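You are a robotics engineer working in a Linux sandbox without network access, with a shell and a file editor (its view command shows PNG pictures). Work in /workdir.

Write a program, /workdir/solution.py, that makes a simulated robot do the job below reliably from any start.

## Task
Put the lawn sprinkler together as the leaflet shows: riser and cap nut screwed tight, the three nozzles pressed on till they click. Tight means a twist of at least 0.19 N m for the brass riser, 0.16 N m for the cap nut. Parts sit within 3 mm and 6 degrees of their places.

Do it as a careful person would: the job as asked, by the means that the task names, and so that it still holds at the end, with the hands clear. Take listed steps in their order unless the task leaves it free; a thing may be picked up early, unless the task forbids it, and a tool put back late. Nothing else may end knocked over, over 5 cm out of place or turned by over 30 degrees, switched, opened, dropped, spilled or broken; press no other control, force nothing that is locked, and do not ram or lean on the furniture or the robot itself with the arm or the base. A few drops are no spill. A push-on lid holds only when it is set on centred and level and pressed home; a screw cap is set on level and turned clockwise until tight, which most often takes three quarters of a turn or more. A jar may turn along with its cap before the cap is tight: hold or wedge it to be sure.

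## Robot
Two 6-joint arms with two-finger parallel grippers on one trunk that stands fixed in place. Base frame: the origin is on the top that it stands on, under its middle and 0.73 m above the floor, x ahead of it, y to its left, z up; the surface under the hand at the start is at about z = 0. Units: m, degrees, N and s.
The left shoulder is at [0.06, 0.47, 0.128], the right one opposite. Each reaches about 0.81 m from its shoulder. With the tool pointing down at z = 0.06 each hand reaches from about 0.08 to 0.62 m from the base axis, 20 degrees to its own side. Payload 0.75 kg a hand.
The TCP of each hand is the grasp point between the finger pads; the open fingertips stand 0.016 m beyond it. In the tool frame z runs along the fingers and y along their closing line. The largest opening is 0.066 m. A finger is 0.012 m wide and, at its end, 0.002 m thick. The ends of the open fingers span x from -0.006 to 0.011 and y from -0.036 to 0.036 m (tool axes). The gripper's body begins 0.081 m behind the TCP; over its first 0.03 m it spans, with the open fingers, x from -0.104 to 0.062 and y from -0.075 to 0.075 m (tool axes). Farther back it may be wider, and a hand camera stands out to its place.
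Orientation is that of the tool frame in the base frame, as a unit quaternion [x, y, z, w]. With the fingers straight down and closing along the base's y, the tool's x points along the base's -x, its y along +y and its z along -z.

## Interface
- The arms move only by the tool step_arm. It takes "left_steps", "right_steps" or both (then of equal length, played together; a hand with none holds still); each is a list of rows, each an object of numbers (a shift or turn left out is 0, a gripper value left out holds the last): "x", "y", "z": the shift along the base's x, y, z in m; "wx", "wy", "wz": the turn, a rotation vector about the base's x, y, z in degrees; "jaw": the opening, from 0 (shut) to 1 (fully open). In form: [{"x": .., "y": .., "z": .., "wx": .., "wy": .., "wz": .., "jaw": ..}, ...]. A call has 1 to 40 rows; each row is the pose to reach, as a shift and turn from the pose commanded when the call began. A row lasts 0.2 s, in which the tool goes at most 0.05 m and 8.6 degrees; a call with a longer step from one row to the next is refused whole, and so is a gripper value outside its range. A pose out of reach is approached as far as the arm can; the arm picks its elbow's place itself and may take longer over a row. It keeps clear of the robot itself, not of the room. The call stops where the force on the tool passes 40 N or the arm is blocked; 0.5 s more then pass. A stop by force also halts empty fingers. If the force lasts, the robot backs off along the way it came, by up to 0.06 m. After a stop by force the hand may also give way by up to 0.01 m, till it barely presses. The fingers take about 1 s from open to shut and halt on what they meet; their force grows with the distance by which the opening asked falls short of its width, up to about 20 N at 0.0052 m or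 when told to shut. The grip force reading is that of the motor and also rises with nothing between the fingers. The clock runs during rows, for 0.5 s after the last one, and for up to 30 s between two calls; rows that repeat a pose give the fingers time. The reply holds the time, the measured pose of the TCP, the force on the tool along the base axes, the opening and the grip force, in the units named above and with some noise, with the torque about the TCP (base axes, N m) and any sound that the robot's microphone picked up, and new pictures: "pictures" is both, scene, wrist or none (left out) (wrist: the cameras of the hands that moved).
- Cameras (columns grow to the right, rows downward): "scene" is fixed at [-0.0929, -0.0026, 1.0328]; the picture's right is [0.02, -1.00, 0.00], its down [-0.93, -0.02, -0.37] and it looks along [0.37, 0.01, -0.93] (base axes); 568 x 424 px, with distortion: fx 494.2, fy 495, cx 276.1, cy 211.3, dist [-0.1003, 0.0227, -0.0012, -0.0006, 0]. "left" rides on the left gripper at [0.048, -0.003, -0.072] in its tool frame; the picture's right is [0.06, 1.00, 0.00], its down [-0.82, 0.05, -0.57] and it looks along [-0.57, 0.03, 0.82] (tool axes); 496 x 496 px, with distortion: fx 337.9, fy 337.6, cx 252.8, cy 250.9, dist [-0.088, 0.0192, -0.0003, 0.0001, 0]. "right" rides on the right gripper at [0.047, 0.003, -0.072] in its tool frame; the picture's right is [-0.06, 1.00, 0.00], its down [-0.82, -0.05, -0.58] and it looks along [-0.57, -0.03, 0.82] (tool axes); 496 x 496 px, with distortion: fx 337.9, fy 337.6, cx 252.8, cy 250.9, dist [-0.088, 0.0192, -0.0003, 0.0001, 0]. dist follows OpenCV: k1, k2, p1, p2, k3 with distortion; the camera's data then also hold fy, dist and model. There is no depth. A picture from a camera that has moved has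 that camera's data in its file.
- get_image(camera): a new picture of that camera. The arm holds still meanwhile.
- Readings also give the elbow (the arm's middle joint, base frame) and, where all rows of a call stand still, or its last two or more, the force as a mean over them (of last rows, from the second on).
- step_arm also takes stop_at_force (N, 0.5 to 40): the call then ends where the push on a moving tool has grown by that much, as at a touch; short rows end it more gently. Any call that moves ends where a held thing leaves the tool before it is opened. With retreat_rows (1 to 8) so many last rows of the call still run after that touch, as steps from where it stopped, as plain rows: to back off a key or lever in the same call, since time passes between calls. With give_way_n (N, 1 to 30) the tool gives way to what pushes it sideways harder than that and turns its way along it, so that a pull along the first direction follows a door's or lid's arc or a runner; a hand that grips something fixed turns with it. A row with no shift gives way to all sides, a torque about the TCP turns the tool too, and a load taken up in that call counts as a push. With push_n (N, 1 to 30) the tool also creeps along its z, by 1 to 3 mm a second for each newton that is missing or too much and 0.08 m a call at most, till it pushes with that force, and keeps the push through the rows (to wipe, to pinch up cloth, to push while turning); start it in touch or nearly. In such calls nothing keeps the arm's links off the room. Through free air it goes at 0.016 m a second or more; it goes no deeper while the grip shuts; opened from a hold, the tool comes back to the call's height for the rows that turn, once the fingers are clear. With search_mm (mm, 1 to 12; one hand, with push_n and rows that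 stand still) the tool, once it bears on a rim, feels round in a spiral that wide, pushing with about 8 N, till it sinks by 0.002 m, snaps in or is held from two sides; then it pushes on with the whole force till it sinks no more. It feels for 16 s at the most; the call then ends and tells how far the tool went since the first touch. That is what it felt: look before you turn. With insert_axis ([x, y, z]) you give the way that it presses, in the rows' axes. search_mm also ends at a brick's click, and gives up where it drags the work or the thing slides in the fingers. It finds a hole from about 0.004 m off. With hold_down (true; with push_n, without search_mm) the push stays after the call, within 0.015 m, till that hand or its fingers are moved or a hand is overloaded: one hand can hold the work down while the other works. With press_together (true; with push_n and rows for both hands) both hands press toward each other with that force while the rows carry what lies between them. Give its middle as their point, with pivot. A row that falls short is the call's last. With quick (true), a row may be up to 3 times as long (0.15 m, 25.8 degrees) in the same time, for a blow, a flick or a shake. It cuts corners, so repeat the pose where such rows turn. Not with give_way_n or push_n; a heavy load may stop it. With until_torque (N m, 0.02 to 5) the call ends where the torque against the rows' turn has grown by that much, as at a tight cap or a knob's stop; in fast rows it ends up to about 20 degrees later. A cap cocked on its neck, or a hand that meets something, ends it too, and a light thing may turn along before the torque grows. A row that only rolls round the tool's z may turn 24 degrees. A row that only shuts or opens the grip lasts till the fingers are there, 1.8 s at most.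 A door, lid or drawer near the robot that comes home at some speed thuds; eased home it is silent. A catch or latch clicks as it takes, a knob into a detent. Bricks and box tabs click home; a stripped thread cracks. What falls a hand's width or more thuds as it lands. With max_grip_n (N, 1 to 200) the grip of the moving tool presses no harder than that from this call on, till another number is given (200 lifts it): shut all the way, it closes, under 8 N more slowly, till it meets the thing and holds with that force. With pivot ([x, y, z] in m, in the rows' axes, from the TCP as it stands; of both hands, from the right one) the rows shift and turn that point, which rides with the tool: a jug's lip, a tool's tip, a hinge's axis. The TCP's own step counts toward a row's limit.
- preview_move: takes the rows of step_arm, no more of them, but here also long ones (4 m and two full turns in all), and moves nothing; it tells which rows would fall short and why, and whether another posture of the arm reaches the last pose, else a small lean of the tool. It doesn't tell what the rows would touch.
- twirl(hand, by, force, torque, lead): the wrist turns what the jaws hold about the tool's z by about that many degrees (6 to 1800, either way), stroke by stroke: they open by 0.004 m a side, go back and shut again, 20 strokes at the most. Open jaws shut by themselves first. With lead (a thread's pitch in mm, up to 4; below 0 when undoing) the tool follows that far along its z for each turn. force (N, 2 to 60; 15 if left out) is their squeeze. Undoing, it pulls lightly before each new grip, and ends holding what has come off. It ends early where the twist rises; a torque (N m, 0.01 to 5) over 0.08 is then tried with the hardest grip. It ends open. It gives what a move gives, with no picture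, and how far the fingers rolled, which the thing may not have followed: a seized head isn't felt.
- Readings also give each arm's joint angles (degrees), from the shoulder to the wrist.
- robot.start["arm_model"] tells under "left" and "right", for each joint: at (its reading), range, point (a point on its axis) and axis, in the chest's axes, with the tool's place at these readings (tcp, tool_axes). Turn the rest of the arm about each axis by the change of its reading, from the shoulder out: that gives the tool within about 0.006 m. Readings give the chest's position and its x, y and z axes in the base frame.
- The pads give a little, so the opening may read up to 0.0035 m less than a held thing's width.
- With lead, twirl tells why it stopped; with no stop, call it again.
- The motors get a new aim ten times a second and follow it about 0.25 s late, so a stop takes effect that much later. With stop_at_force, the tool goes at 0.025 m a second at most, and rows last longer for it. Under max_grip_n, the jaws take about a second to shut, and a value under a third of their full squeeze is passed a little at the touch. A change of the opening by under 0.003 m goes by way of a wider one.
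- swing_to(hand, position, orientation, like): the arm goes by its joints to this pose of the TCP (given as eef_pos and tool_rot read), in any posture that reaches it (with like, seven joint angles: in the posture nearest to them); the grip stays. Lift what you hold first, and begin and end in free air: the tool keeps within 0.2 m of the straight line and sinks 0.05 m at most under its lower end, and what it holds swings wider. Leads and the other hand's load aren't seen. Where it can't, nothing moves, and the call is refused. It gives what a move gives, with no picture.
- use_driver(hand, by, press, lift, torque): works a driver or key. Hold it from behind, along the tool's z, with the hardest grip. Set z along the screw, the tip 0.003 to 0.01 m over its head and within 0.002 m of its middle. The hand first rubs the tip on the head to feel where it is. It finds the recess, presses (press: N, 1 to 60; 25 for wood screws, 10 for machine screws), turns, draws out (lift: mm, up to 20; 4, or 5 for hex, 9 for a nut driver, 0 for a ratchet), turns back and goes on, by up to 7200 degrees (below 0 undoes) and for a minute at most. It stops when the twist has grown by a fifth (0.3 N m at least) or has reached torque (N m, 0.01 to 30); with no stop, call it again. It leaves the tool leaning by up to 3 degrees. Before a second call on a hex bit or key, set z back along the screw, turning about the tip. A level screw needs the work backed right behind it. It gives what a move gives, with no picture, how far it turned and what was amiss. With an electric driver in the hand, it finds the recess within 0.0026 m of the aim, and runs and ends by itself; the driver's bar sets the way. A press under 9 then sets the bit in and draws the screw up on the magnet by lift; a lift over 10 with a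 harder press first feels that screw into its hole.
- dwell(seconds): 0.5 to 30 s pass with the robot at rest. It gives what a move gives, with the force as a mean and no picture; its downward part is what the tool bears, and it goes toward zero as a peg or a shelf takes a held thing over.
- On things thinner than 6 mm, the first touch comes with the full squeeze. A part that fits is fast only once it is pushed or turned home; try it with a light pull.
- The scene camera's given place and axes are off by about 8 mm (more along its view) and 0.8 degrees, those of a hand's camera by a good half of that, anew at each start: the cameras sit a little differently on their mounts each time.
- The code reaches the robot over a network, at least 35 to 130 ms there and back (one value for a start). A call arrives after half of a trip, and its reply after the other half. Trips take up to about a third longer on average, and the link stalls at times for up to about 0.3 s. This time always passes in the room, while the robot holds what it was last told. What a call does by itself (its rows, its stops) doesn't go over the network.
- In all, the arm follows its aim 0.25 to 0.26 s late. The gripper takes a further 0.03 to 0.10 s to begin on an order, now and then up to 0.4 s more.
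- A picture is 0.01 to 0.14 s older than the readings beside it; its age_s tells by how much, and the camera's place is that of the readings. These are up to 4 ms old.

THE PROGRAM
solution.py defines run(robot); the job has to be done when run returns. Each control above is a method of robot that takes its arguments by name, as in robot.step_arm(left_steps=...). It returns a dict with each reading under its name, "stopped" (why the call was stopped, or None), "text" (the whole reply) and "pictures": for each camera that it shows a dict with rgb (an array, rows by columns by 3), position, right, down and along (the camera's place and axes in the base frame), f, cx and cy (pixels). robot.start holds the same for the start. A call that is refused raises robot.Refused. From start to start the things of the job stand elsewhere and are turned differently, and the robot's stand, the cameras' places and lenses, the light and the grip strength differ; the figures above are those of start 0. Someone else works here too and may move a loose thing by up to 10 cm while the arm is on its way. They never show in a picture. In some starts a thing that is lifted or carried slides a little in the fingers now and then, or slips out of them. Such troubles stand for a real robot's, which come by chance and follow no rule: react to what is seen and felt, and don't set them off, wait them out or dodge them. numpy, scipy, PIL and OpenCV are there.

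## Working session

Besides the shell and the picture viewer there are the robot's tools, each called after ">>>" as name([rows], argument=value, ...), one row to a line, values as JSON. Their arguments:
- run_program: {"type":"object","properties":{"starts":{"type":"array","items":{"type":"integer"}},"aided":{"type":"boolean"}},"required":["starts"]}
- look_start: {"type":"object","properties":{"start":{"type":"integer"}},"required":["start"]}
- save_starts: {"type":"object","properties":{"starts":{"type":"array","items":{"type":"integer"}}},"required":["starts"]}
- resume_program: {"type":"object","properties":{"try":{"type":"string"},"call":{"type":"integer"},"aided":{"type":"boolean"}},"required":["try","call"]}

Start 0 reads:
time_s: 0.0
left_eef_pos: [0.3438, 0.0786, 0.2262]
left_tool_rot: [0.003, 1.0, 0.007, -0.004]
left_ft_force: [0.2, -1.8, 0.2]
left_ft_torque: [0.04, 0.05, 0.01]
left_grip_width: 0.066
left_grip_force: 0.0
left_joint angles: [54.1, 27.9, 0.0, 50.4, 0.0, 102.7, 53.8]
left_elbow: [0.1729, 0.3141, 0.365]
right_eef_pos: [0.2906, -0.2001, 0.3076]
right_tool_rot: [-0.003, 1.0, -0.005, -0.006]
right_ft_force: [0.0, -0.7, 0.0]
right_ft_torque: [0.03, 0.05, 0.0]
right_grip_width: 0.066
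right_grip_force: 0.1
right_joint angles: [49.4, 1.9, 0.0, 72.4, 0.2, 106.6, 49.1]
right_elbow: [0.105, -0.417, 0.426]
chest position: [-0.0001, -0.0001, 0.1281]
chest axes: [[1.0, 0.0, 0.0], [0.0, 1.0, 0.0], [0.0, 0.0, 1.0]]
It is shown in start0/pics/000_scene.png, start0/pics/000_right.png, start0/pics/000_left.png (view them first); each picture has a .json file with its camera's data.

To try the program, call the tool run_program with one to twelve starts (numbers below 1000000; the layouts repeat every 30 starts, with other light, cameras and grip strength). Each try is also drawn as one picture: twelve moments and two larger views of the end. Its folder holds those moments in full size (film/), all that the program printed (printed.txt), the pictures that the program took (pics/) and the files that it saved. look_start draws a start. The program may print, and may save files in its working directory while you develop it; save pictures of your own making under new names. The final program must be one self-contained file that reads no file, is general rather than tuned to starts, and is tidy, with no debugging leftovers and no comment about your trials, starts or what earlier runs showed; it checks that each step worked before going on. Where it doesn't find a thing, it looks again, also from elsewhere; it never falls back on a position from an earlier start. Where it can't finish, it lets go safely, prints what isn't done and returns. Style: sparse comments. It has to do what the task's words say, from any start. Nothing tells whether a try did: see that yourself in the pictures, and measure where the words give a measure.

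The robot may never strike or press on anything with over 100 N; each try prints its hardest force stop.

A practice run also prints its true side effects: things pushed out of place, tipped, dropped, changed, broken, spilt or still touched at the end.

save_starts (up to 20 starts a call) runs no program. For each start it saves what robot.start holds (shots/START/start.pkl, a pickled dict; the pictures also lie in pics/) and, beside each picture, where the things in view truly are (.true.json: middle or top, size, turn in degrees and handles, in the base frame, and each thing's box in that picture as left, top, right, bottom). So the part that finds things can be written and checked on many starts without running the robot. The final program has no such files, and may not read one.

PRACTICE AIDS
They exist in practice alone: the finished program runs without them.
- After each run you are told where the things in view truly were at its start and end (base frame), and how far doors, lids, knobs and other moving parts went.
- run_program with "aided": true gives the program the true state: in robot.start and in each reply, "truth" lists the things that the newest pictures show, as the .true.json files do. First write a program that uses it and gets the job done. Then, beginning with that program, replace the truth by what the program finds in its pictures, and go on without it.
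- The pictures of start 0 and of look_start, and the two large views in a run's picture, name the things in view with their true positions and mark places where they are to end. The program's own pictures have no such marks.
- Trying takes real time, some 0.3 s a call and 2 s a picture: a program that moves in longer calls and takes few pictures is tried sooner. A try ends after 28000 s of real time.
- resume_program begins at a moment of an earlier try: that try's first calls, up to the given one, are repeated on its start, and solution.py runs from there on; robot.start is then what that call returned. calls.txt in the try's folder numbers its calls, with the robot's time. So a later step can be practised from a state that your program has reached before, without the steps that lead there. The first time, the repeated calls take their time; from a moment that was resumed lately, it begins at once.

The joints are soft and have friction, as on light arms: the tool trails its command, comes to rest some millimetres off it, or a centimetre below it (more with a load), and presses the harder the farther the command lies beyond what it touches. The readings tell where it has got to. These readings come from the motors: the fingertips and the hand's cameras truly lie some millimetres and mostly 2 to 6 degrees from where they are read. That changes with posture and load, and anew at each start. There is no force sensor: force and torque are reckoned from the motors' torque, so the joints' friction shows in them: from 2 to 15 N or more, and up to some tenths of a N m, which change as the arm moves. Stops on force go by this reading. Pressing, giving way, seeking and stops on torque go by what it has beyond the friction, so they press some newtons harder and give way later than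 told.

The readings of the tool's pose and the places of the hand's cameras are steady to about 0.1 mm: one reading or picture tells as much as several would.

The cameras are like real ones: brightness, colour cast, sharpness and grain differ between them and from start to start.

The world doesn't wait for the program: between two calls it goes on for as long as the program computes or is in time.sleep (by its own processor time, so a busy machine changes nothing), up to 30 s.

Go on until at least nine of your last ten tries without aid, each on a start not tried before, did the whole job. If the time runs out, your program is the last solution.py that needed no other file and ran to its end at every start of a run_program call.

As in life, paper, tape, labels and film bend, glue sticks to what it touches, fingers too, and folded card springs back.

```bash
cd /workdir; ls -laR . | head -50; cat start0/pics/*.json; nproc; free -g; python3 -c "import cv2, numpy, scipy; print(cv2.__version__, numpy.__version__, scipy.__version__)"; pip list 2>/dev/null
```

```text
.:
total 16
drwxr-xr-x  4 agent agent 4096 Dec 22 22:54 .
drwxr-xr-x 22 root  root  4096 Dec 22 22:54 ..
drwxr-xr-x  2 agent agent 4096 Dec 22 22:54 pics
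drwxr-xr-x  3 agent agent 4096 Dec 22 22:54 start0

./pics:
total 8
drwxr-xr-x 2 agent agent 4096 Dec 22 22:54 .
drwxr-xr-x 4 agent agent 4096 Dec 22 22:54 ..

./start0:
total 12
drwxr-xr-x 3 agent agent 4096 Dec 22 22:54 .
drwxr-xr-x 4 agent agent 4096 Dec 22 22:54 ..
drwxr-xr-x 2 agent agent 4096 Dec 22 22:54 pics

./start0/pics:
total 992
drwxr-xr-x 2 agent agent   4096 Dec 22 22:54 .
drwxr-xr-x 3 agent agent   4096 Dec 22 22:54 ..
-rw-r--r-- 1 agent agent    275 Jan  1  1970 000_left.json
-rw-r--r-- 1 agent agent 284717 Jan  1  1970 000_left.png
-rw-r--r-- 1 agent agent    279 Jan  1  1970 000_right.json
-rw-r--r-- 1 agent agent 378124 Jan  1  1970 000_right.png
-rw-r--r-- 1 agent agent    280 Jan  1  1970 000_scene.json
-rw-r--r-- 1 agent agent 327241 Jan  1  1970 000_scene.png
{"position": [0.2957, 0.0744, 0.2989], "right": [-0.0558, 0.9984, 0.0151], "down": [0.8224, 0.0374, 0.5676], "along": [0.5661, 0.044, -0.8231], "f": 337.9, "cx": 252.8, "cy": 250.9, "fy": 337.6, "dist": [-0.088, 0.0192, -0.0003, 0.0001, 0], "model": "radial", "age_s": 0.027}{"position": [0.2426, -0.1966, 0.3789], "right": [0.0536, 0.9985, -0.0097], "down": [0.8239, -0.0387, 0.5654], "along": [0.5642, -0.0383, -0.8247], "f": 337.9, "cx": 252.8, "cy": 250.9, "fy": 337.6, "dist": [-0.088, 0.0192, -0.0003, 0.0001, 0], "model": "radial", "age_s": 0.029}{"position": [-0.0929, -0.0026, 1.0328], "right": [0.0186, -0.9998, 0.0], "down": [-0.9294, -0.0173, -0.3686], "along": [0.3686, 0.0068, -0.9296], "f": 494.2, "cx": 276.1, "cy": 211.3, "fy": 495.0, "dist": [-0.1003, 0.0227, -0.0012, -0.0006, 0], "model": "radial", "age_s": 0.034}2
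               total        used        free      shared  buff/cache   available
Mem:               3           0           3           0           0           3
Swap:              0           0           0
4.12.0 2.3.5 1.16.1
```

View /workdir/start0/pics/000_scene.png

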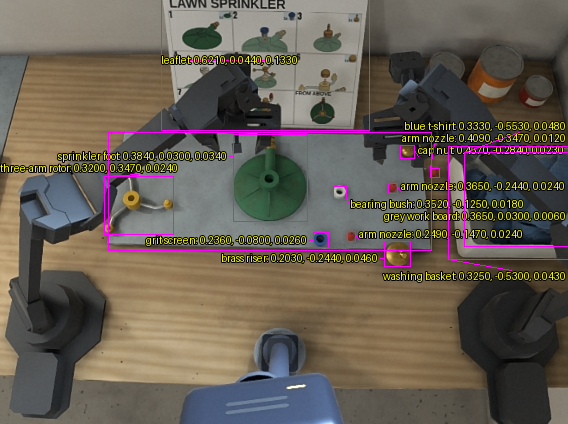

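View /workdir/start0/pics/000_right.png

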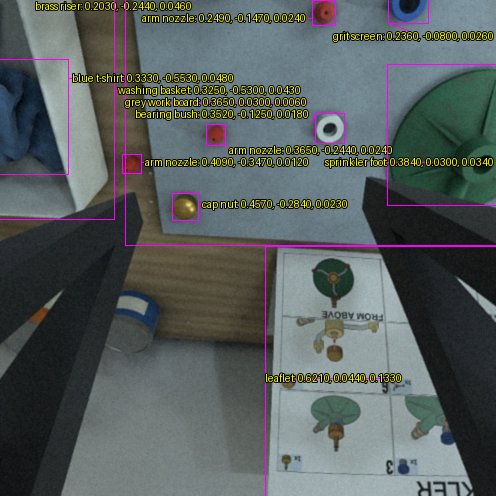

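View /workdir/start0/pics/000_left.png

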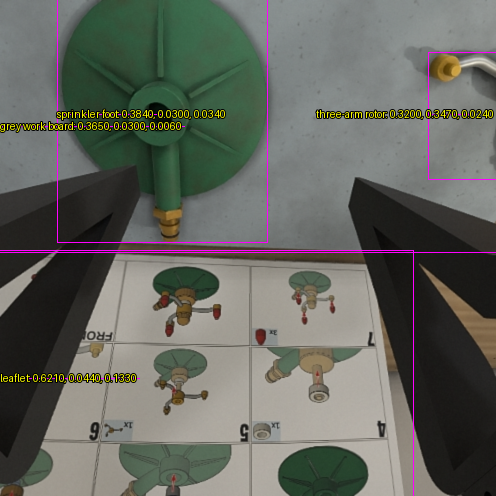

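>>> save_starts(starts=[0,1,2,3,4,5,6,7,8,9,10,11,12,13,14,15,16,17,18,19])

```text
shots/0: start.pkl, pics/000_scene.true.json, pics/000_right.true.json, pics/000_left.true.json
shots/1: start.pkl, pics/000_scene.true.json, pics/000_right.true.json, pics/000_left.true.json
shots/2: start.pkl, pics/000_scene.true.json, pics/000_right.true.json, pics/000_left.true.json
shots/3: start.pkl, pics/000_scene.true.json, pics/000_right.true.json, pics/000_left.true.json
shots/4: start.pkl, pics/000_scene.true.json, pics/000_right.true.json, pics/000_left.true.json
shots/5: start.pkl, pics/000_scene.true.json, pics/000_right.true.json, pics/000_left.true.json
shots/6: start.pkl, pics/000_scene.true.json, pics/000_right.true.json, pics/000_left.true.json
shots/7: start.pkl, pics/000_scene.true.json, pics/000_right.true.json, pics/000_left.true.json
shots/8: start.pkl, pics/000_scene.true.json, pics/000_right.true.json, pics/000_left.true.json
shots/9: start.pkl, pics/000_scene.true.json, pics/000_right.true.json, pics/000_left.true.json
shots/10: start.pkl, pics/000_scene.true.json, pics/000_right.true.json, pics/000_left.true.json
shots/11: start.pkl, pics/000_scene.true.json, pics/000_right.true.json, pics/000_left.true.json
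shots/12: start.pkl, pics/000_scene.true.json, pics/000_right.true.json, pics/000_left.true.json
shots/13: start.pkl, pics/000_scene.true.json, pics/000_right.true.json, pics/000_left.true.json
shots/14: start.pkl, pics/000_scene.true.json, pics/000_right.true.json, pics/000_left.true.json
shots/15: start.pkl, pics/000_scene.true.json, pics/000_right.true.json, pics/000_left.true.json
shots/16: start.pkl, pics/000_scene.true.json, pics/000_right.true.json, pics/000_left.true.json
shots/17: start.pkl, pics/000_scene.true.json, pics/000_right.true.json, pics/000_left.true.json
shots/18: start.pkl, pics/000_scene.true.json, pics/000_right.true.json, pics/000_left.true.json
shots/19: start.pkl, pics/000_scene.true.json, pics/000_right.true.json, pics/000_left.true.json
```

>>> look_start(start=1)

```text
time_s: 0.0
left_eef_pos: [0.3269, 0.1334, 0.2483]
left_tool_rot: [0.002, 1.0, 0.005, -0.004]
left_ft_force: [0.2, -0.7, 0.0]
left_ft_torque: [-0.05, 0.0, 0.0]
left_grip_width: 0.0659
left_grip_force: 0.1
left_joint angles: [51.6, 15.2, 0.0, 66.0, 0.0, 99.7, 51.3]
left_elbow: [0.1449, 0.363, 0.402]
right_eef_pos: [0.272, -0.0976, 0.2782]
right_tool_rot: [-0.002, 1.0, -0.007, -0.003]
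right_ft_force: [-0.5, 0.6, -0.4]
right_ft_torque: [0.02, 0.01, 0.01]
right_grip_width: 0.0659
right_grip_force: 0.1
right_joint angles: [60.3, 16.5, 0.0, 58.2, 0.0, 106.2, 60.1]
right_elbow: [0.1301, -0.3458, 0.399]
chest position: [-0.0001, 0.0, 0.128]
chest axes: [[1.0, 0.0, 0.0], [0.0, 1.0, 0.0], [0.0, 0.0, 1.0]]
pictures: runs/002_start1/pics/000_scene.png, runs/002_start1/pics/000_right.png, runs/002_start1/pics/000_left.png
```

```bash
cd /workdir; ls shots/0 shots/0/pics; cat shots/0/pics/000_scene.true.json; python3 -c "
import pickle
d=pickle.load(open('shots/0/start.pkl','rb'))
for k,v in d.items():
    if k=='pictures':
        for c,p in v.items(): print(c,{a:(b if a!='rgb' else b.shape) for a,b in p.items()})
    else: print(k,':',v)
"
```

```text
shots/0:
pics
start.pkl

shots/0/pics:
000_left.json
000_left.png
000_left.true.json
000_right.json
000_right.png
000_right.true.json
000_scene.json
000_scene.png
000_scene.true.json
{"time_s": 0.0, "things": [{"name": "grit screen", "centre": [0.236, -0.08, 0.026], "size": [0.029, 0.028, 0.027], "yaw": 121.0, "tilt": 0, "foot_top_z": [0.012, 0.039], "box": [313, 232, 328, 247]}, {"name": "bearing bush", "centre": [0.352, -0.125, 0.018], "size": [0.028, 0.027, 0.012], "yaw": 152.0, "tilt": 0, "foot_top_z": [0.012, 0.024], "box": [333, 186, 346, 199]}, {"name": "three-arm rotor", "centre": [0.32, 0.347, 0.024], "size": [0.154, 0.151, 0.025], "yaw": 44.0, "tilt": 0, "foot_top_z": [0.012, 0.037], "box": [104, 176, 173, 234]}, {"name": "brass riser", "centre": [0.203, -0.244, 0.046], "size": [0.051, 0.051, 0.079], "yaw": -98.0, "tilt": 20, "foot_top_z": [-0.001, 0.093], "box": [384, 241, 410, 266]}, {"name": "cap nut", "centre": [0.457, -0.284, 0.023], "size": [0.03, 0.03, 0.022], "yaw": 177.0, "tilt": 0, "foot_top_z":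 [0.012, 0.035], "box": [400, 145, 414, 158]}, {"name": "arm nozzle", "centre": [0.365, -0.244, 0.024], "size": [0.018, 0.018, 0.024], "yaw": 70.0, "tilt": 0, "foot_top_z": [0.012, 0.036], "box": [388, 183, 397, 193]}, {"name": "arm nozzle", "centre": [0.409, -0.347, 0.012], "size": [0.018, 0.018, 0.024], "yaw": -146.0, "tilt": 0, "foot_top_z": [0.0, 0.024], "box": [430, 168, 439, 177]}, {"name": "arm nozzle", "centre": [0.249, -0.147, 0.024], "size": [0.018, 0.018, 0.024], "yaw": -169.0, "tilt": 0, "foot_top_z": [0.012, 0.036], "box": [347, 231, 355, 241]}, {"name": "sprinkler foot", "centre": [0.384, 0.03, 0.034], "size": [0.164, 0.202, 0.044], "yaw": -90.0, "tilt": 0, "foot_top_z": [0.012, 0.056], "box": [233, 134, 307, 221]}, {"name": "grey work board", "centre": [0.365, 0.03, 0.006], "size": [0.7, 0.28, 0.012], "yaw": -90.0, "tilt": 0, "foot_top_z": [0.0, 0.012], "box": [108, 132, 431, 250]}, {"name": "leaflet", "centre": [0.621, 0.044, 0.133], "size": [0.42, 0.193, 0.265], "yaw": -91.0, "tilt": 0, "foot_top_z": [0.0, 0.265], "box": [161, -6, 369, 130]}, {"name": "washing basket", "centre": [0.325, -0.53, 0.043], "size": [0.3, 0.23, 0.085], "yaw": -90.0, "tilt": 0, "foot_top_z": [0.0, 0.085], "box": [448, 146, 575, 259]}, {"name": "blue t-shirt", "centre": [0.333, -0.553, 0.048], "corners": [[0.249, -0.452, 0.006], [0.27, -0.628, 0.065], [0.424, -0.624, 0.007], [0.398, -0.405, 0.011]], "top_z": 0.148, "own_corners": [[0.427, -0.544, 0.008], [0.323, -0.572, 0.006], [0.414, -0.424, 0.016], [0.402, -0.612, 0.005]], "lies_open": 0.12, "neck": [0.223, -0.52, 0.009], "box": [464, 152, 575, 246]}]}stopped : None
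text : time_s: 0.0
left_eef_pos: [0.3438, 0.0786, 0.2262]
left_tool_rot: [0.003, 1.0, 0.007, -0.004]
left_ft_force: [0.2, -1.8, 0.2]
left_ft_torque: [0.04, 0.05, 0.01]
left_grip_width: 0.066
left_grip_force: 0.0
left_joint angles: [54.1, 27.9, 0.0, 50.4, 0.0, 102.7, 53.8]
left_elbow: [0.1729, 0.3141, 0.365]
right_eef_pos: [0.2906, -0.2001, 0.3076]
right_tool_rot: [-0.003, 1.0, -0.005, -0.006]
right_ft_force: [0.0, -0.7, 0.0]
right_ft_torque: [0.03, 0.05, 0.0]
right_grip_width: 0.066
right_grip_force: 0.1
right_joint angles: [49.4, 1.9, 0.0, 72.4, 0.2, 106.6, 49.1]
right_elbow: [0.105, -0.417, 0.426]
chest position: [-0.0001, -0.0001, 0.1281]
chest axes: [[1.0, 0.0, 0.0], [0.0, 1.0, 0.0], [0.0, 0.0, 1.0]]
time_s : 0.0
left_eef_pos : [0.3438, 0.0786, 0.2262]
left_tool_rot : [0.003, 1.0, 0.007, -0.004]
left_ft_force : [0.2, -1.8, 0.2]
left_ft_torque : [0.04, 0.05, 0.01]
left_grip_width : 0.066
left_grip_force : 0.0
left_joint angles : [54.1, 27.9, 0.0, 50.4, 0.0, 102.7, 53.8]
left_elbow : [0.1729, 0.3141, 0.365]
right_eef_pos : [0.2906, -0.2001, 0.3076]
right_tool_rot : [-0.003, 1.0, -0.005, -0.006]
right_ft_force : [0.0, -0.7, 0.0]
right_ft_torque : [0.03, 0.05, 0.0]
right_grip_width : 0.066
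right_grip_force : 0.1
right_joint angles : [49.4, 1.9, 0.0, 72.4, 0.2, 106.6, 49.1]
right_elbow : [0.105, -0.417, 0.426]
chest position : [-0.0001, -0.0001, 0.1281]
chest axes : [[1.0, 0.0, 0.0], [0.0, 1.0, 0.0], [0.0, 0.0, 1.0]]
scene {'position': array([-0.0929, -0.0026,  1.0328]), 'right': array([ 0.0186, -0.9998,  0.    ]), 'down': array([-0.9294, -0.0173, -0.3686]), 'along': array([ 0.3686,  0.0068, -0.9296]), 'f': 494.2, 'cx': 276.1, 'cy': 211.3, 'fy': 495.0, 'dist': array([-0.1003,  0.0227, -0.0012, -0.0006,  0.    ]), 'model': 'radial', 'age_s': 0.034, 'rgb': (424, 568, 3)}
right {'position': array([ 0.2426, -0.1966,  0.3789]), 'right': array([ 0.0536,  0.9985, -0.0097]), 'down': array([ 0.8239, -0.0387,  0.5654]), 'along': array([ 0.5642, -0.0383, -0.8247]), 'f': 337.9, 'cx': 252.8, 'cy': 250.9, 'fy': 337.6, 'dist': array([-0.088 ,  0.0192, -0.0003,  0.0001,  0.    ]), 'model': 'radial', 'age_s': 0.029, 'rgb': (496, 496, 3)}
left {'position': array([0.2957, 0.0744, 0.2989]), 'right': array([-0.0558,  0.9984,  0.0151]), 'down': array([0.8224, 0.0374, 0.5676]), 'along': array([ 0.5661,  0.044 , -0.8231]), 'f': 337.9, 'cx': 252.8, 'cy': 250.9, 'fy': 337.6, 'dist': array([-0.088 ,  0.0192, -0.0003,  0.0001,  0.    ]), 'model': 'radial', 'age_s': 0.027, 'rgb': (496, 496, 3)}
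arm_model : {'left': {'at': [54.07, 27.94, 0.0, 50.38, 0.0, 102.68, 53.76], 'range': [[-175.0, 175.0], [-104.0, 70.0], [0.0, 0.0], [2.0, 178.0], [-175.0, 175.0], [-105.0, 126.0], [-175.0, 175.0]], 'point': [[0.06, 0.47, -0.048], [0.06, 0.47, 0.0], [0.06, 0.47, 0.0], [0.1734, 0.3136, 0.2372], [0.2883, 0.155, 0.2777], [0.3458, 0.0757, 0.2979], [0.3447, 0.0772, 0.1932]], 'axis': [[0.0, 0.0, -1.0], [0.8097, 0.5868, 0.0], [0.0, 0.0, 0.0], [0.8097, 0.5868, 0.0], [-0.5747, 0.7929, -0.2025], [0.8097, 0.5868, 0.0], [0.0103, -0.0141, 0.9998]], 'slides': [False, False, False, False, False, False, False], 'tcp': [0.3438, 0.0785, 0.0982], 'tool_axes': [[-0.9999, 0.0046, 0.0095], [0.0047, 0.9999, 0.0141], [-0.0095, 0.0141, -0.9999]]}, 'right': {'at': [49.39, 1.86, 0.0, 72.42, 0.19, 106.61, 49.07], 'range': [[-175.0, 175.0], [-104.0, 70.0], [0.0, 0.0], [2.0, 178.0], [-175.0, 175.0], [-105.0, 126.0], [-175.0, 175.0]], 'point': [[0.06, -0.47, -0.048], [0.06, -0.47, 0.0], [0.06, -0.47, 0.0], [0.1051, -0.4174, 0.2979], [0.2304, -0.2713, 0.3521], [0.2931, -0.1982, 0.3792], [0.2918, -0.1992, 0.2745]], 'axis': [[0.0, 0.0, 1.0], [-0.7591, 0.6509, 0.0], [0.0, 0.0, 0.0], [-0.7591, 0.6509, 0.0], [0.6266, 0.7307, 0.271], [-0.7597, 0.6503, 0.0031], [-0.0124, -0.0097, -0.9999]], 'slides': [False, False, False, False, False, False, False], 'tcp': [0.2906, -0.2001, 0.1795], 'tool_axes': [[-0.9999, -0.0057, 0.0117], [-0.0058, 0.9999, -0.0097], [-0.0116, -0.0097, -0.9999]]}}
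```

>>> save_starts(starts=[20,21,22,23,24,25,26,27,28,29])

```text
shots/20: start.pkl, pics/000_scene.true.json, pics/000_right.true.json, pics/000_left.true.json
shots/21: start.pkl, pics/000_scene.true.json, pics/000_right.true.json, pics/000_left.true.json
shots/22: start.pkl, pics/000_scene.true.json, pics/000_right.true.json, pics/000_left.true.json
shots/23: start.pkl, pics/000_scene.true.json, pics/000_right.true.json, pics/000_left.true.json
shots/24: start.pkl, pics/000_scene.true.json, pics/000_right.true.json, pics/000_left.true.json
shots/25: start.pkl, pics/000_scene.true.json, pics/000_right.true.json, pics/000_left.true.json
shots/26: start.pkl, pics/000_scene.true.json, pics/000_right.true.json, pics/000_left.true.json
shots/27: start.pkl, pics/000_scene.true.json, pics/000_right.true.json, pics/000_left.true.json
shots/28: start.pkl, pics/000_scene.true.json, pics/000_right.true.json, pics/000_left.true.json
shots/29: start.pkl, pics/000_scene.true.json, pics/000_right.true.json, pics/000_left.true.json
```

```bash
cd /workdir; mkdir -p tools view; cat > tools/mont.py <<'E'
import pickle, numpy as np, cv2, json
for g in range(5):
    ims=[]
    for s in range(g*6,g*6+6):
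        d=pickle.load(open(f'shots/{s}/start.pkl','rb'))
        im=d['pictures']['scene']['rgb'][:,:,::-1].copy()
        im=cv2.resize(im[0:320,20:560],None,fx=1.5,fy=1.5,interpolation=cv2.INTER_CUBIC)
        cv2.putText(im,str(s),(5,25),0,0.9,(0,255,255),2)
        ims.append(im)
    cv2.imwrite(f'view/m{g}.png',np.vstack([np.hstack(ims[i:i+2]) for i in (0,2,4)]))
E
python3 tools/mont.py
python3 - <<'E'
import json
for s in range(30):
    T={}
    t=json.load(open(f'/workdir/shots/{s}/pics/000_scene.true.json'))['things']
    names=[x['name'] for x in t]
    print(s,'; '.join(f"{x['name'].split()[-1][:6]} {x['centre'][0]:.3f},{x['centre'][1]:.3f},{x['centre'][2]:.3f}"+(f" t{x.get('tilt')}" if x.get('tilt') else '')+(f" y{x['yaw']:.0f}" if x['name'] in('sprinkler foot',) else '') for x in t if x['name'] in ('grit screen','bearing bush','three-arm rotor','brass riser','cap nut','arm nozzle','sprinkler foot')))
E
```

```text
0 screen 0.236,-0.080,0.026; bush 0.352,-0.125,0.018; rotor 0.320,0.347,0.024; riser 0.203,-0.244,0.046 t20; nut 0.457,-0.284,0.023; nozzle 0.365,-0.244,0.024; nozzle 0.409,-0.347,0.012; nozzle 0.249,-0.147,0.024; foot 0.384,0.030,0.034 y-90
1 screen 0.283,0.175,0.026; bush 0.236,0.097,0.018; rotor 0.349,0.320,0.024; riser 0.180,-0.142,0.040; nut 0.353,-0.276,0.023; nozzle 0.266,-0.235,0.024; nozzle 0.541,-0.223,0.009 t90; nozzle 0.321,-0.170,0.024; foot 0.384,0.030,0.034 y-90
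2 screen 0.209,-0.268,0.014; bush 0.293,-0.178,0.018; rotor 0.281,0.190,0.024; riser 0.202,-0.046,0.046 t21; nut 0.233,-0.390,0.011; nozzle 0.359,-0.396,0.012; nozzle 0.435,-0.177,0.024; nozzle 0.492,-0.260,0.024; foot 0.384,-0.020,0.034 y-90
3 screen 0.342,-0.335,0.014; bush 0.387,-0.309,0.018; rotor 0.357,0.341,0.024; riser 0.492,-0.419,0.018 t111; nut 0.396,-0.220,0.023; nozzle 0.227,0.044,0.024; nozzle 0.301,-0.106,0.024; nozzle 0.323,-0.185,0.024; foot 0.384,0.030,0.034 y-90
4 screen 0.275,-0.241,0.014; bush 0.452,-0.229,0.013 t37; rotor 0.400,0.436,0.024; riser 0.381,-0.030,0.052; nut 0.230,0.050,0.023; nozzle 0.258,-0.131,0.024; nozzle 0.305,-0.102,0.024; nozzle 0.213,-0.211,0.012; foot 0.384,0.130,0.034 y-90
5 screen 0.240,0.109,0.026; bush 0.377,-0.294,0.018; rotor 0.383,0.321,0.024; riser 0.186,-0.167,0.040; nut 0.411,-0.143,0.023; nozzle 0.339,-0.243,0.024; nozzle 0.175,-0.333,0.009 t112; nozzle 0.484,-0.191,0.024; foot 0.384,0.030,0.034 y-90
6 screen 0.260,-0.319,0.026; bush 0.487,-0.283,0.018; rotor 0.294,0.303,0.024; riser 0.462,-0.162,0.052; nut 0.193,-0.287,0.011; nozzle 0.383,-0.292,0.024; nozzle 0.312,-0.305,0.024; nozzle 0.428,-0.231,0.024
7 screen 0.209,-0.272,0.014; bush 0.246,-0.080,0.018; rotor 0.342,0.236,0.024; riser 0.350,-0.336,0.052; nut 0.283,-0.185,0.023; nozzle 0.420,-0.292,0.024; nozzle 0.240,-0.121,0.024; nozzle 0.353,-0.443,0.012; foot 0.384,-0.070,0.034 y-90
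8 screen 0.386,-0.154,0.026; bush 0.444,-0.161,0.018; rotor 0.280,0.377,0.024; riser 0.196,-0.126,0.045 t16; nut 0.315,-0.242,0.011; nozzle 0.444,-0.234,0.012; nozzle 0.261,-0.241,0.012; nozzle 0.208,-0.034,0.012; foot 0.384,0.130,0.034 y-90
9 screen 0.198,0.043,0.014; bush 0.555,-0.195,0.006; rotor 0.287,0.390,0.024; riser 0.376,-0.032,0.052; nut 0.502,-0.133,0.023; nozzle 0.429,-0.022,0.024; nozzle 0.207,-0.019,0.012; nozzle 0.326,-0.101,0.024; foot 0.384,0.130,0.034 y-90
10 screen 0.487,-0.115,0.026; bush 0.480,0.006,0.018; rotor 0.306,0.377,0.024; riser 0.276,-0.239,0.047 t27; nut 0.426,-0.249,0.011; nozzle 0.379,-0.204,0.024; nozzle 0.433,0.025,0.024; nozzle 0.205,0.076,0.012; foot 0.384,0.130,0.034 y-90
11 screen 0.185,-0.226,0.014; bush 0.312,-0.255,0.018; rotor 0.352,0.287,0.024; riser 0.374,-0.331,0.052; nut 0.278,-0.385,0.011; nozzle 0.231,-0.101,0.024; nozzle 0.560,-0.356,0.009 t112; nozzle 0.415,-0.398,0.012; foot 0.384,-0.020,0.034 y-90
12 screen 0.246,-0.093,0.026; bush 0.115,-0.194,0.006; rotor 0.333,0.265,0.024; riser 0.383,-0.130,0.052; nut 0.470,-0.298,0.023; nozzle 0.255,-0.235,0.024; nozzle 0.286,-0.314,0.024; nozzle 0.318,-0.170,0.024; foot 0.384,0.030,0.034 y-90
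13 screen 0.208,-0.219,0.014; bush 0.385,-0.322,0.018; rotor 0.306,0.180,0.024; riser 0.126,-0.048,0.018 t111; nut 0.471,-0.300,0.023; nozzle 0.412,-0.245,0.024; nozzle 0.469,-0.223,0.024; nozzle 0.471,-0.380,0.012; foot 0.384,-0.020,0.034 y-90
14 screen 0.383,-0.243,0.014; bush 0.192,-0.239,0.006; rotor 0.371,0.422,0.024; riser 0.294,-0.198,0.052; nut 0.436,-0.127,0.023; nozzle 0.182,-0.096,0.012 t180; nozzle 0.386,-0.009,0.024; nozzle 0.210,0.054,0.012; foot 0.384,0.130,0.034 y-90
15 screen 0.240,0.163,0.026; bush 0.381,-0.248,0.006; rotor 0.392,0.351,0.024; riser 0.422,-0.076,0.052; nut 0.310,-0.128,0.023; nozzle 0.371,-0.200,0.024; nozzle 0.198,0.077,0.012; nozzle 0.253,-0.032,0.024; foot 0.384,0.130,0.034 y-90
16 screen 0.305,-0.239,0.026; bush 0.350,-0.449,0.006; rotor 0.365,0.188,0.024; riser 0.534,-0.352,0.040; nut 0.384,-0.210,0.023; nozzle 0.408,-0.409,0.024; nozzle 0.445,-0.335,0.024; nozzle 0.252,-0.167,0.024; foot 0.384,-0.070,0.034 y-90
17 screen 0.352,-0.267,0.026; bush 0.226,-0.167,0.018; rotor 0.248,0.192,0.024; riser 0.476,-0.322,0.052; nut 0.239,-0.039,0.023; nozzle 0.493,-0.269,0.024; nozzle 0.242,-0.368,0.024; nozzle 0.307,-0.244,0.024; foot 0.384,-0.020,0.034 y-90
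18 screen 0.207,-0.226,0.014; bush 0.570,-0.359,0.006; rotor 0.362,0.224,0.024; riser 0.459,-0.371,0.052; nut 0.457,-0.220,0.023; nozzle 0.243,-0.374,0.024; nozzle 0.485,-0.294,0.024; nozzle 0.199,-0.115,0.012; foot 0.384,-0.070,0.034 y-90
19 screen 0.440,-0.290,0.014; bush 0.289,-0.100,0.018; rotor 0.316,0.373,0.024; riser 0.194,-0.128,0.045 t15; nut 0.440,-0.079,0.023; nozzle 0.414,-0.179,0.024; nozzle 0.362,-0.207,0.024; nozzle 0.539,-0.155,0.012; foot 0.384,0.080,0.034 y-90
20 screen 0.518,-0.135,0.014; bush 0.474,-0.204,0.018; rotor 0.353,0.331,0.024; riser 0.366,-0.041,0.052; nut 0.249,0.047,0.023; nozzle 0.190,-0.076,0.012; nozzle 0.204,-0.204,0.012; nozzle 0.335,-0.256,0.009 t112; foot 0.384,0.130,0.034 y-90
21 screen 0.353,-0.096,0.026; bush 0.477,-0.123,0.018; rotor 0.330,0.243,0.024; riser 0.423,-0.164,0.052; nut 0.247,-0.099,0.023; nozzle 0.445,-0.286,0.024; nozzle 0.309,-0.283,0.024; nozzle 0.207,0.001,0.012; foot 0.384,0.030,0.034 y-90
22 screen 0.380,-0.235,0.026; bush 0.241,-0.059,0.018; rotor 0.328,0.349,0.024; riser 0.310,-0.222,0.052; nut 0.235,-0.314,0.023; nozzle 0.194,-0.245,0.012; nozzle 0.397,-0.158,0.024; nozzle 0.240,-0.195,0.024; foot 0.384,0.030,0.034 y-90
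23 screen 0.245,-0.057,0.026; bush 0.112,-0.101,0.006; rotor 0.275,0.244,0.024; riser 0.323,-0.159,0.052; nut 0.486,-0.387,0.015 t87; nozzle 0.261,-0.200,0.024; nozzle 0.306,-0.305,0.024; nozzle 0.187,-0.100,0.009 t112; foot 0.384,0.030,0.034 y-90
24 screen 0.330,-0.357,0.026; bush 0.354,-0.194,0.018; rotor 0.342,0.275,0.024; riser 0.475,-0.188,0.052; nut 0.428,-0.389,0.011; nozzle 0.282,-0.318,0.024; nozzle 0.242,-0.327,0.024; nozzle 0.241,-0.129,0.024; foot 0.384,-0.020,0.034 y-90
25 screen 0.394,-0.309,0.026; bush 0.473,-0.164,0.018; rotor 0.296,0.292,0.024; riser 0.490,-0.285,0.052; nut 0.408,-0.162,0.023; nozzle 0.193,-0.065,0.012; nozzle 0.253,-0.006,0.024; nozzle 0.337,-0.114,0.024; foot 0.384,0.030,0.034 y-90
26 screen 0.286,-0.344,0.014; bush 0.198,0.033,0.006; rotor 0.395,0.318,0.024; riser 0.386,-0.347,0.045 t17; nut 0.188,-0.213,0.011; nozzle 0.483,-0.239,0.024; nozzle 0.329,-0.269,0.024; nozzle 0.208,-0.168,0.012; foot 0.384,0.030,0.034 y-90
27 screen 0.330,-0.163,0.026; bush 0.336,-0.226,0.018; rotor 0.279,0.313,0.024; riser 0.190,-0.149,0.040; nut 0.208,-0.052,0.011; nozzle 0.395,-0.085,0.024; nozzle 0.288,-0.318,0.024; nozzle 0.277,-0.095,0.024; foot 0.384,0.030,0.034 y-90
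28 screen 0.504,-0.288,0.026; bush 0.398,-0.296,0.018; rotor 0.251,0.229,0.024; riser 0.457,0.178,0.052; nut 0.412,-0.247,0.023; nozzle 0.259,-0.338,0.012; nozzle 0.343,-0.274,0.024; nozzle 0.228,-0.074,0.024; foot 0.384,0.030,0.034 y-90
29 screen 0.487,-0.185,0.026; bush 0.390,-0.343,0.006; rotor 0.262,0.276,0.024; riser 0.236,-0.293,0.052; nut 0.485,-0.273,0.023; nozzle 0.295,-0.271,0.024; nozzle 0.279,-0.130,0.024; nozzle 0.234,0.018,0.024; foot 0.384,0.030,0.034 y-90
```

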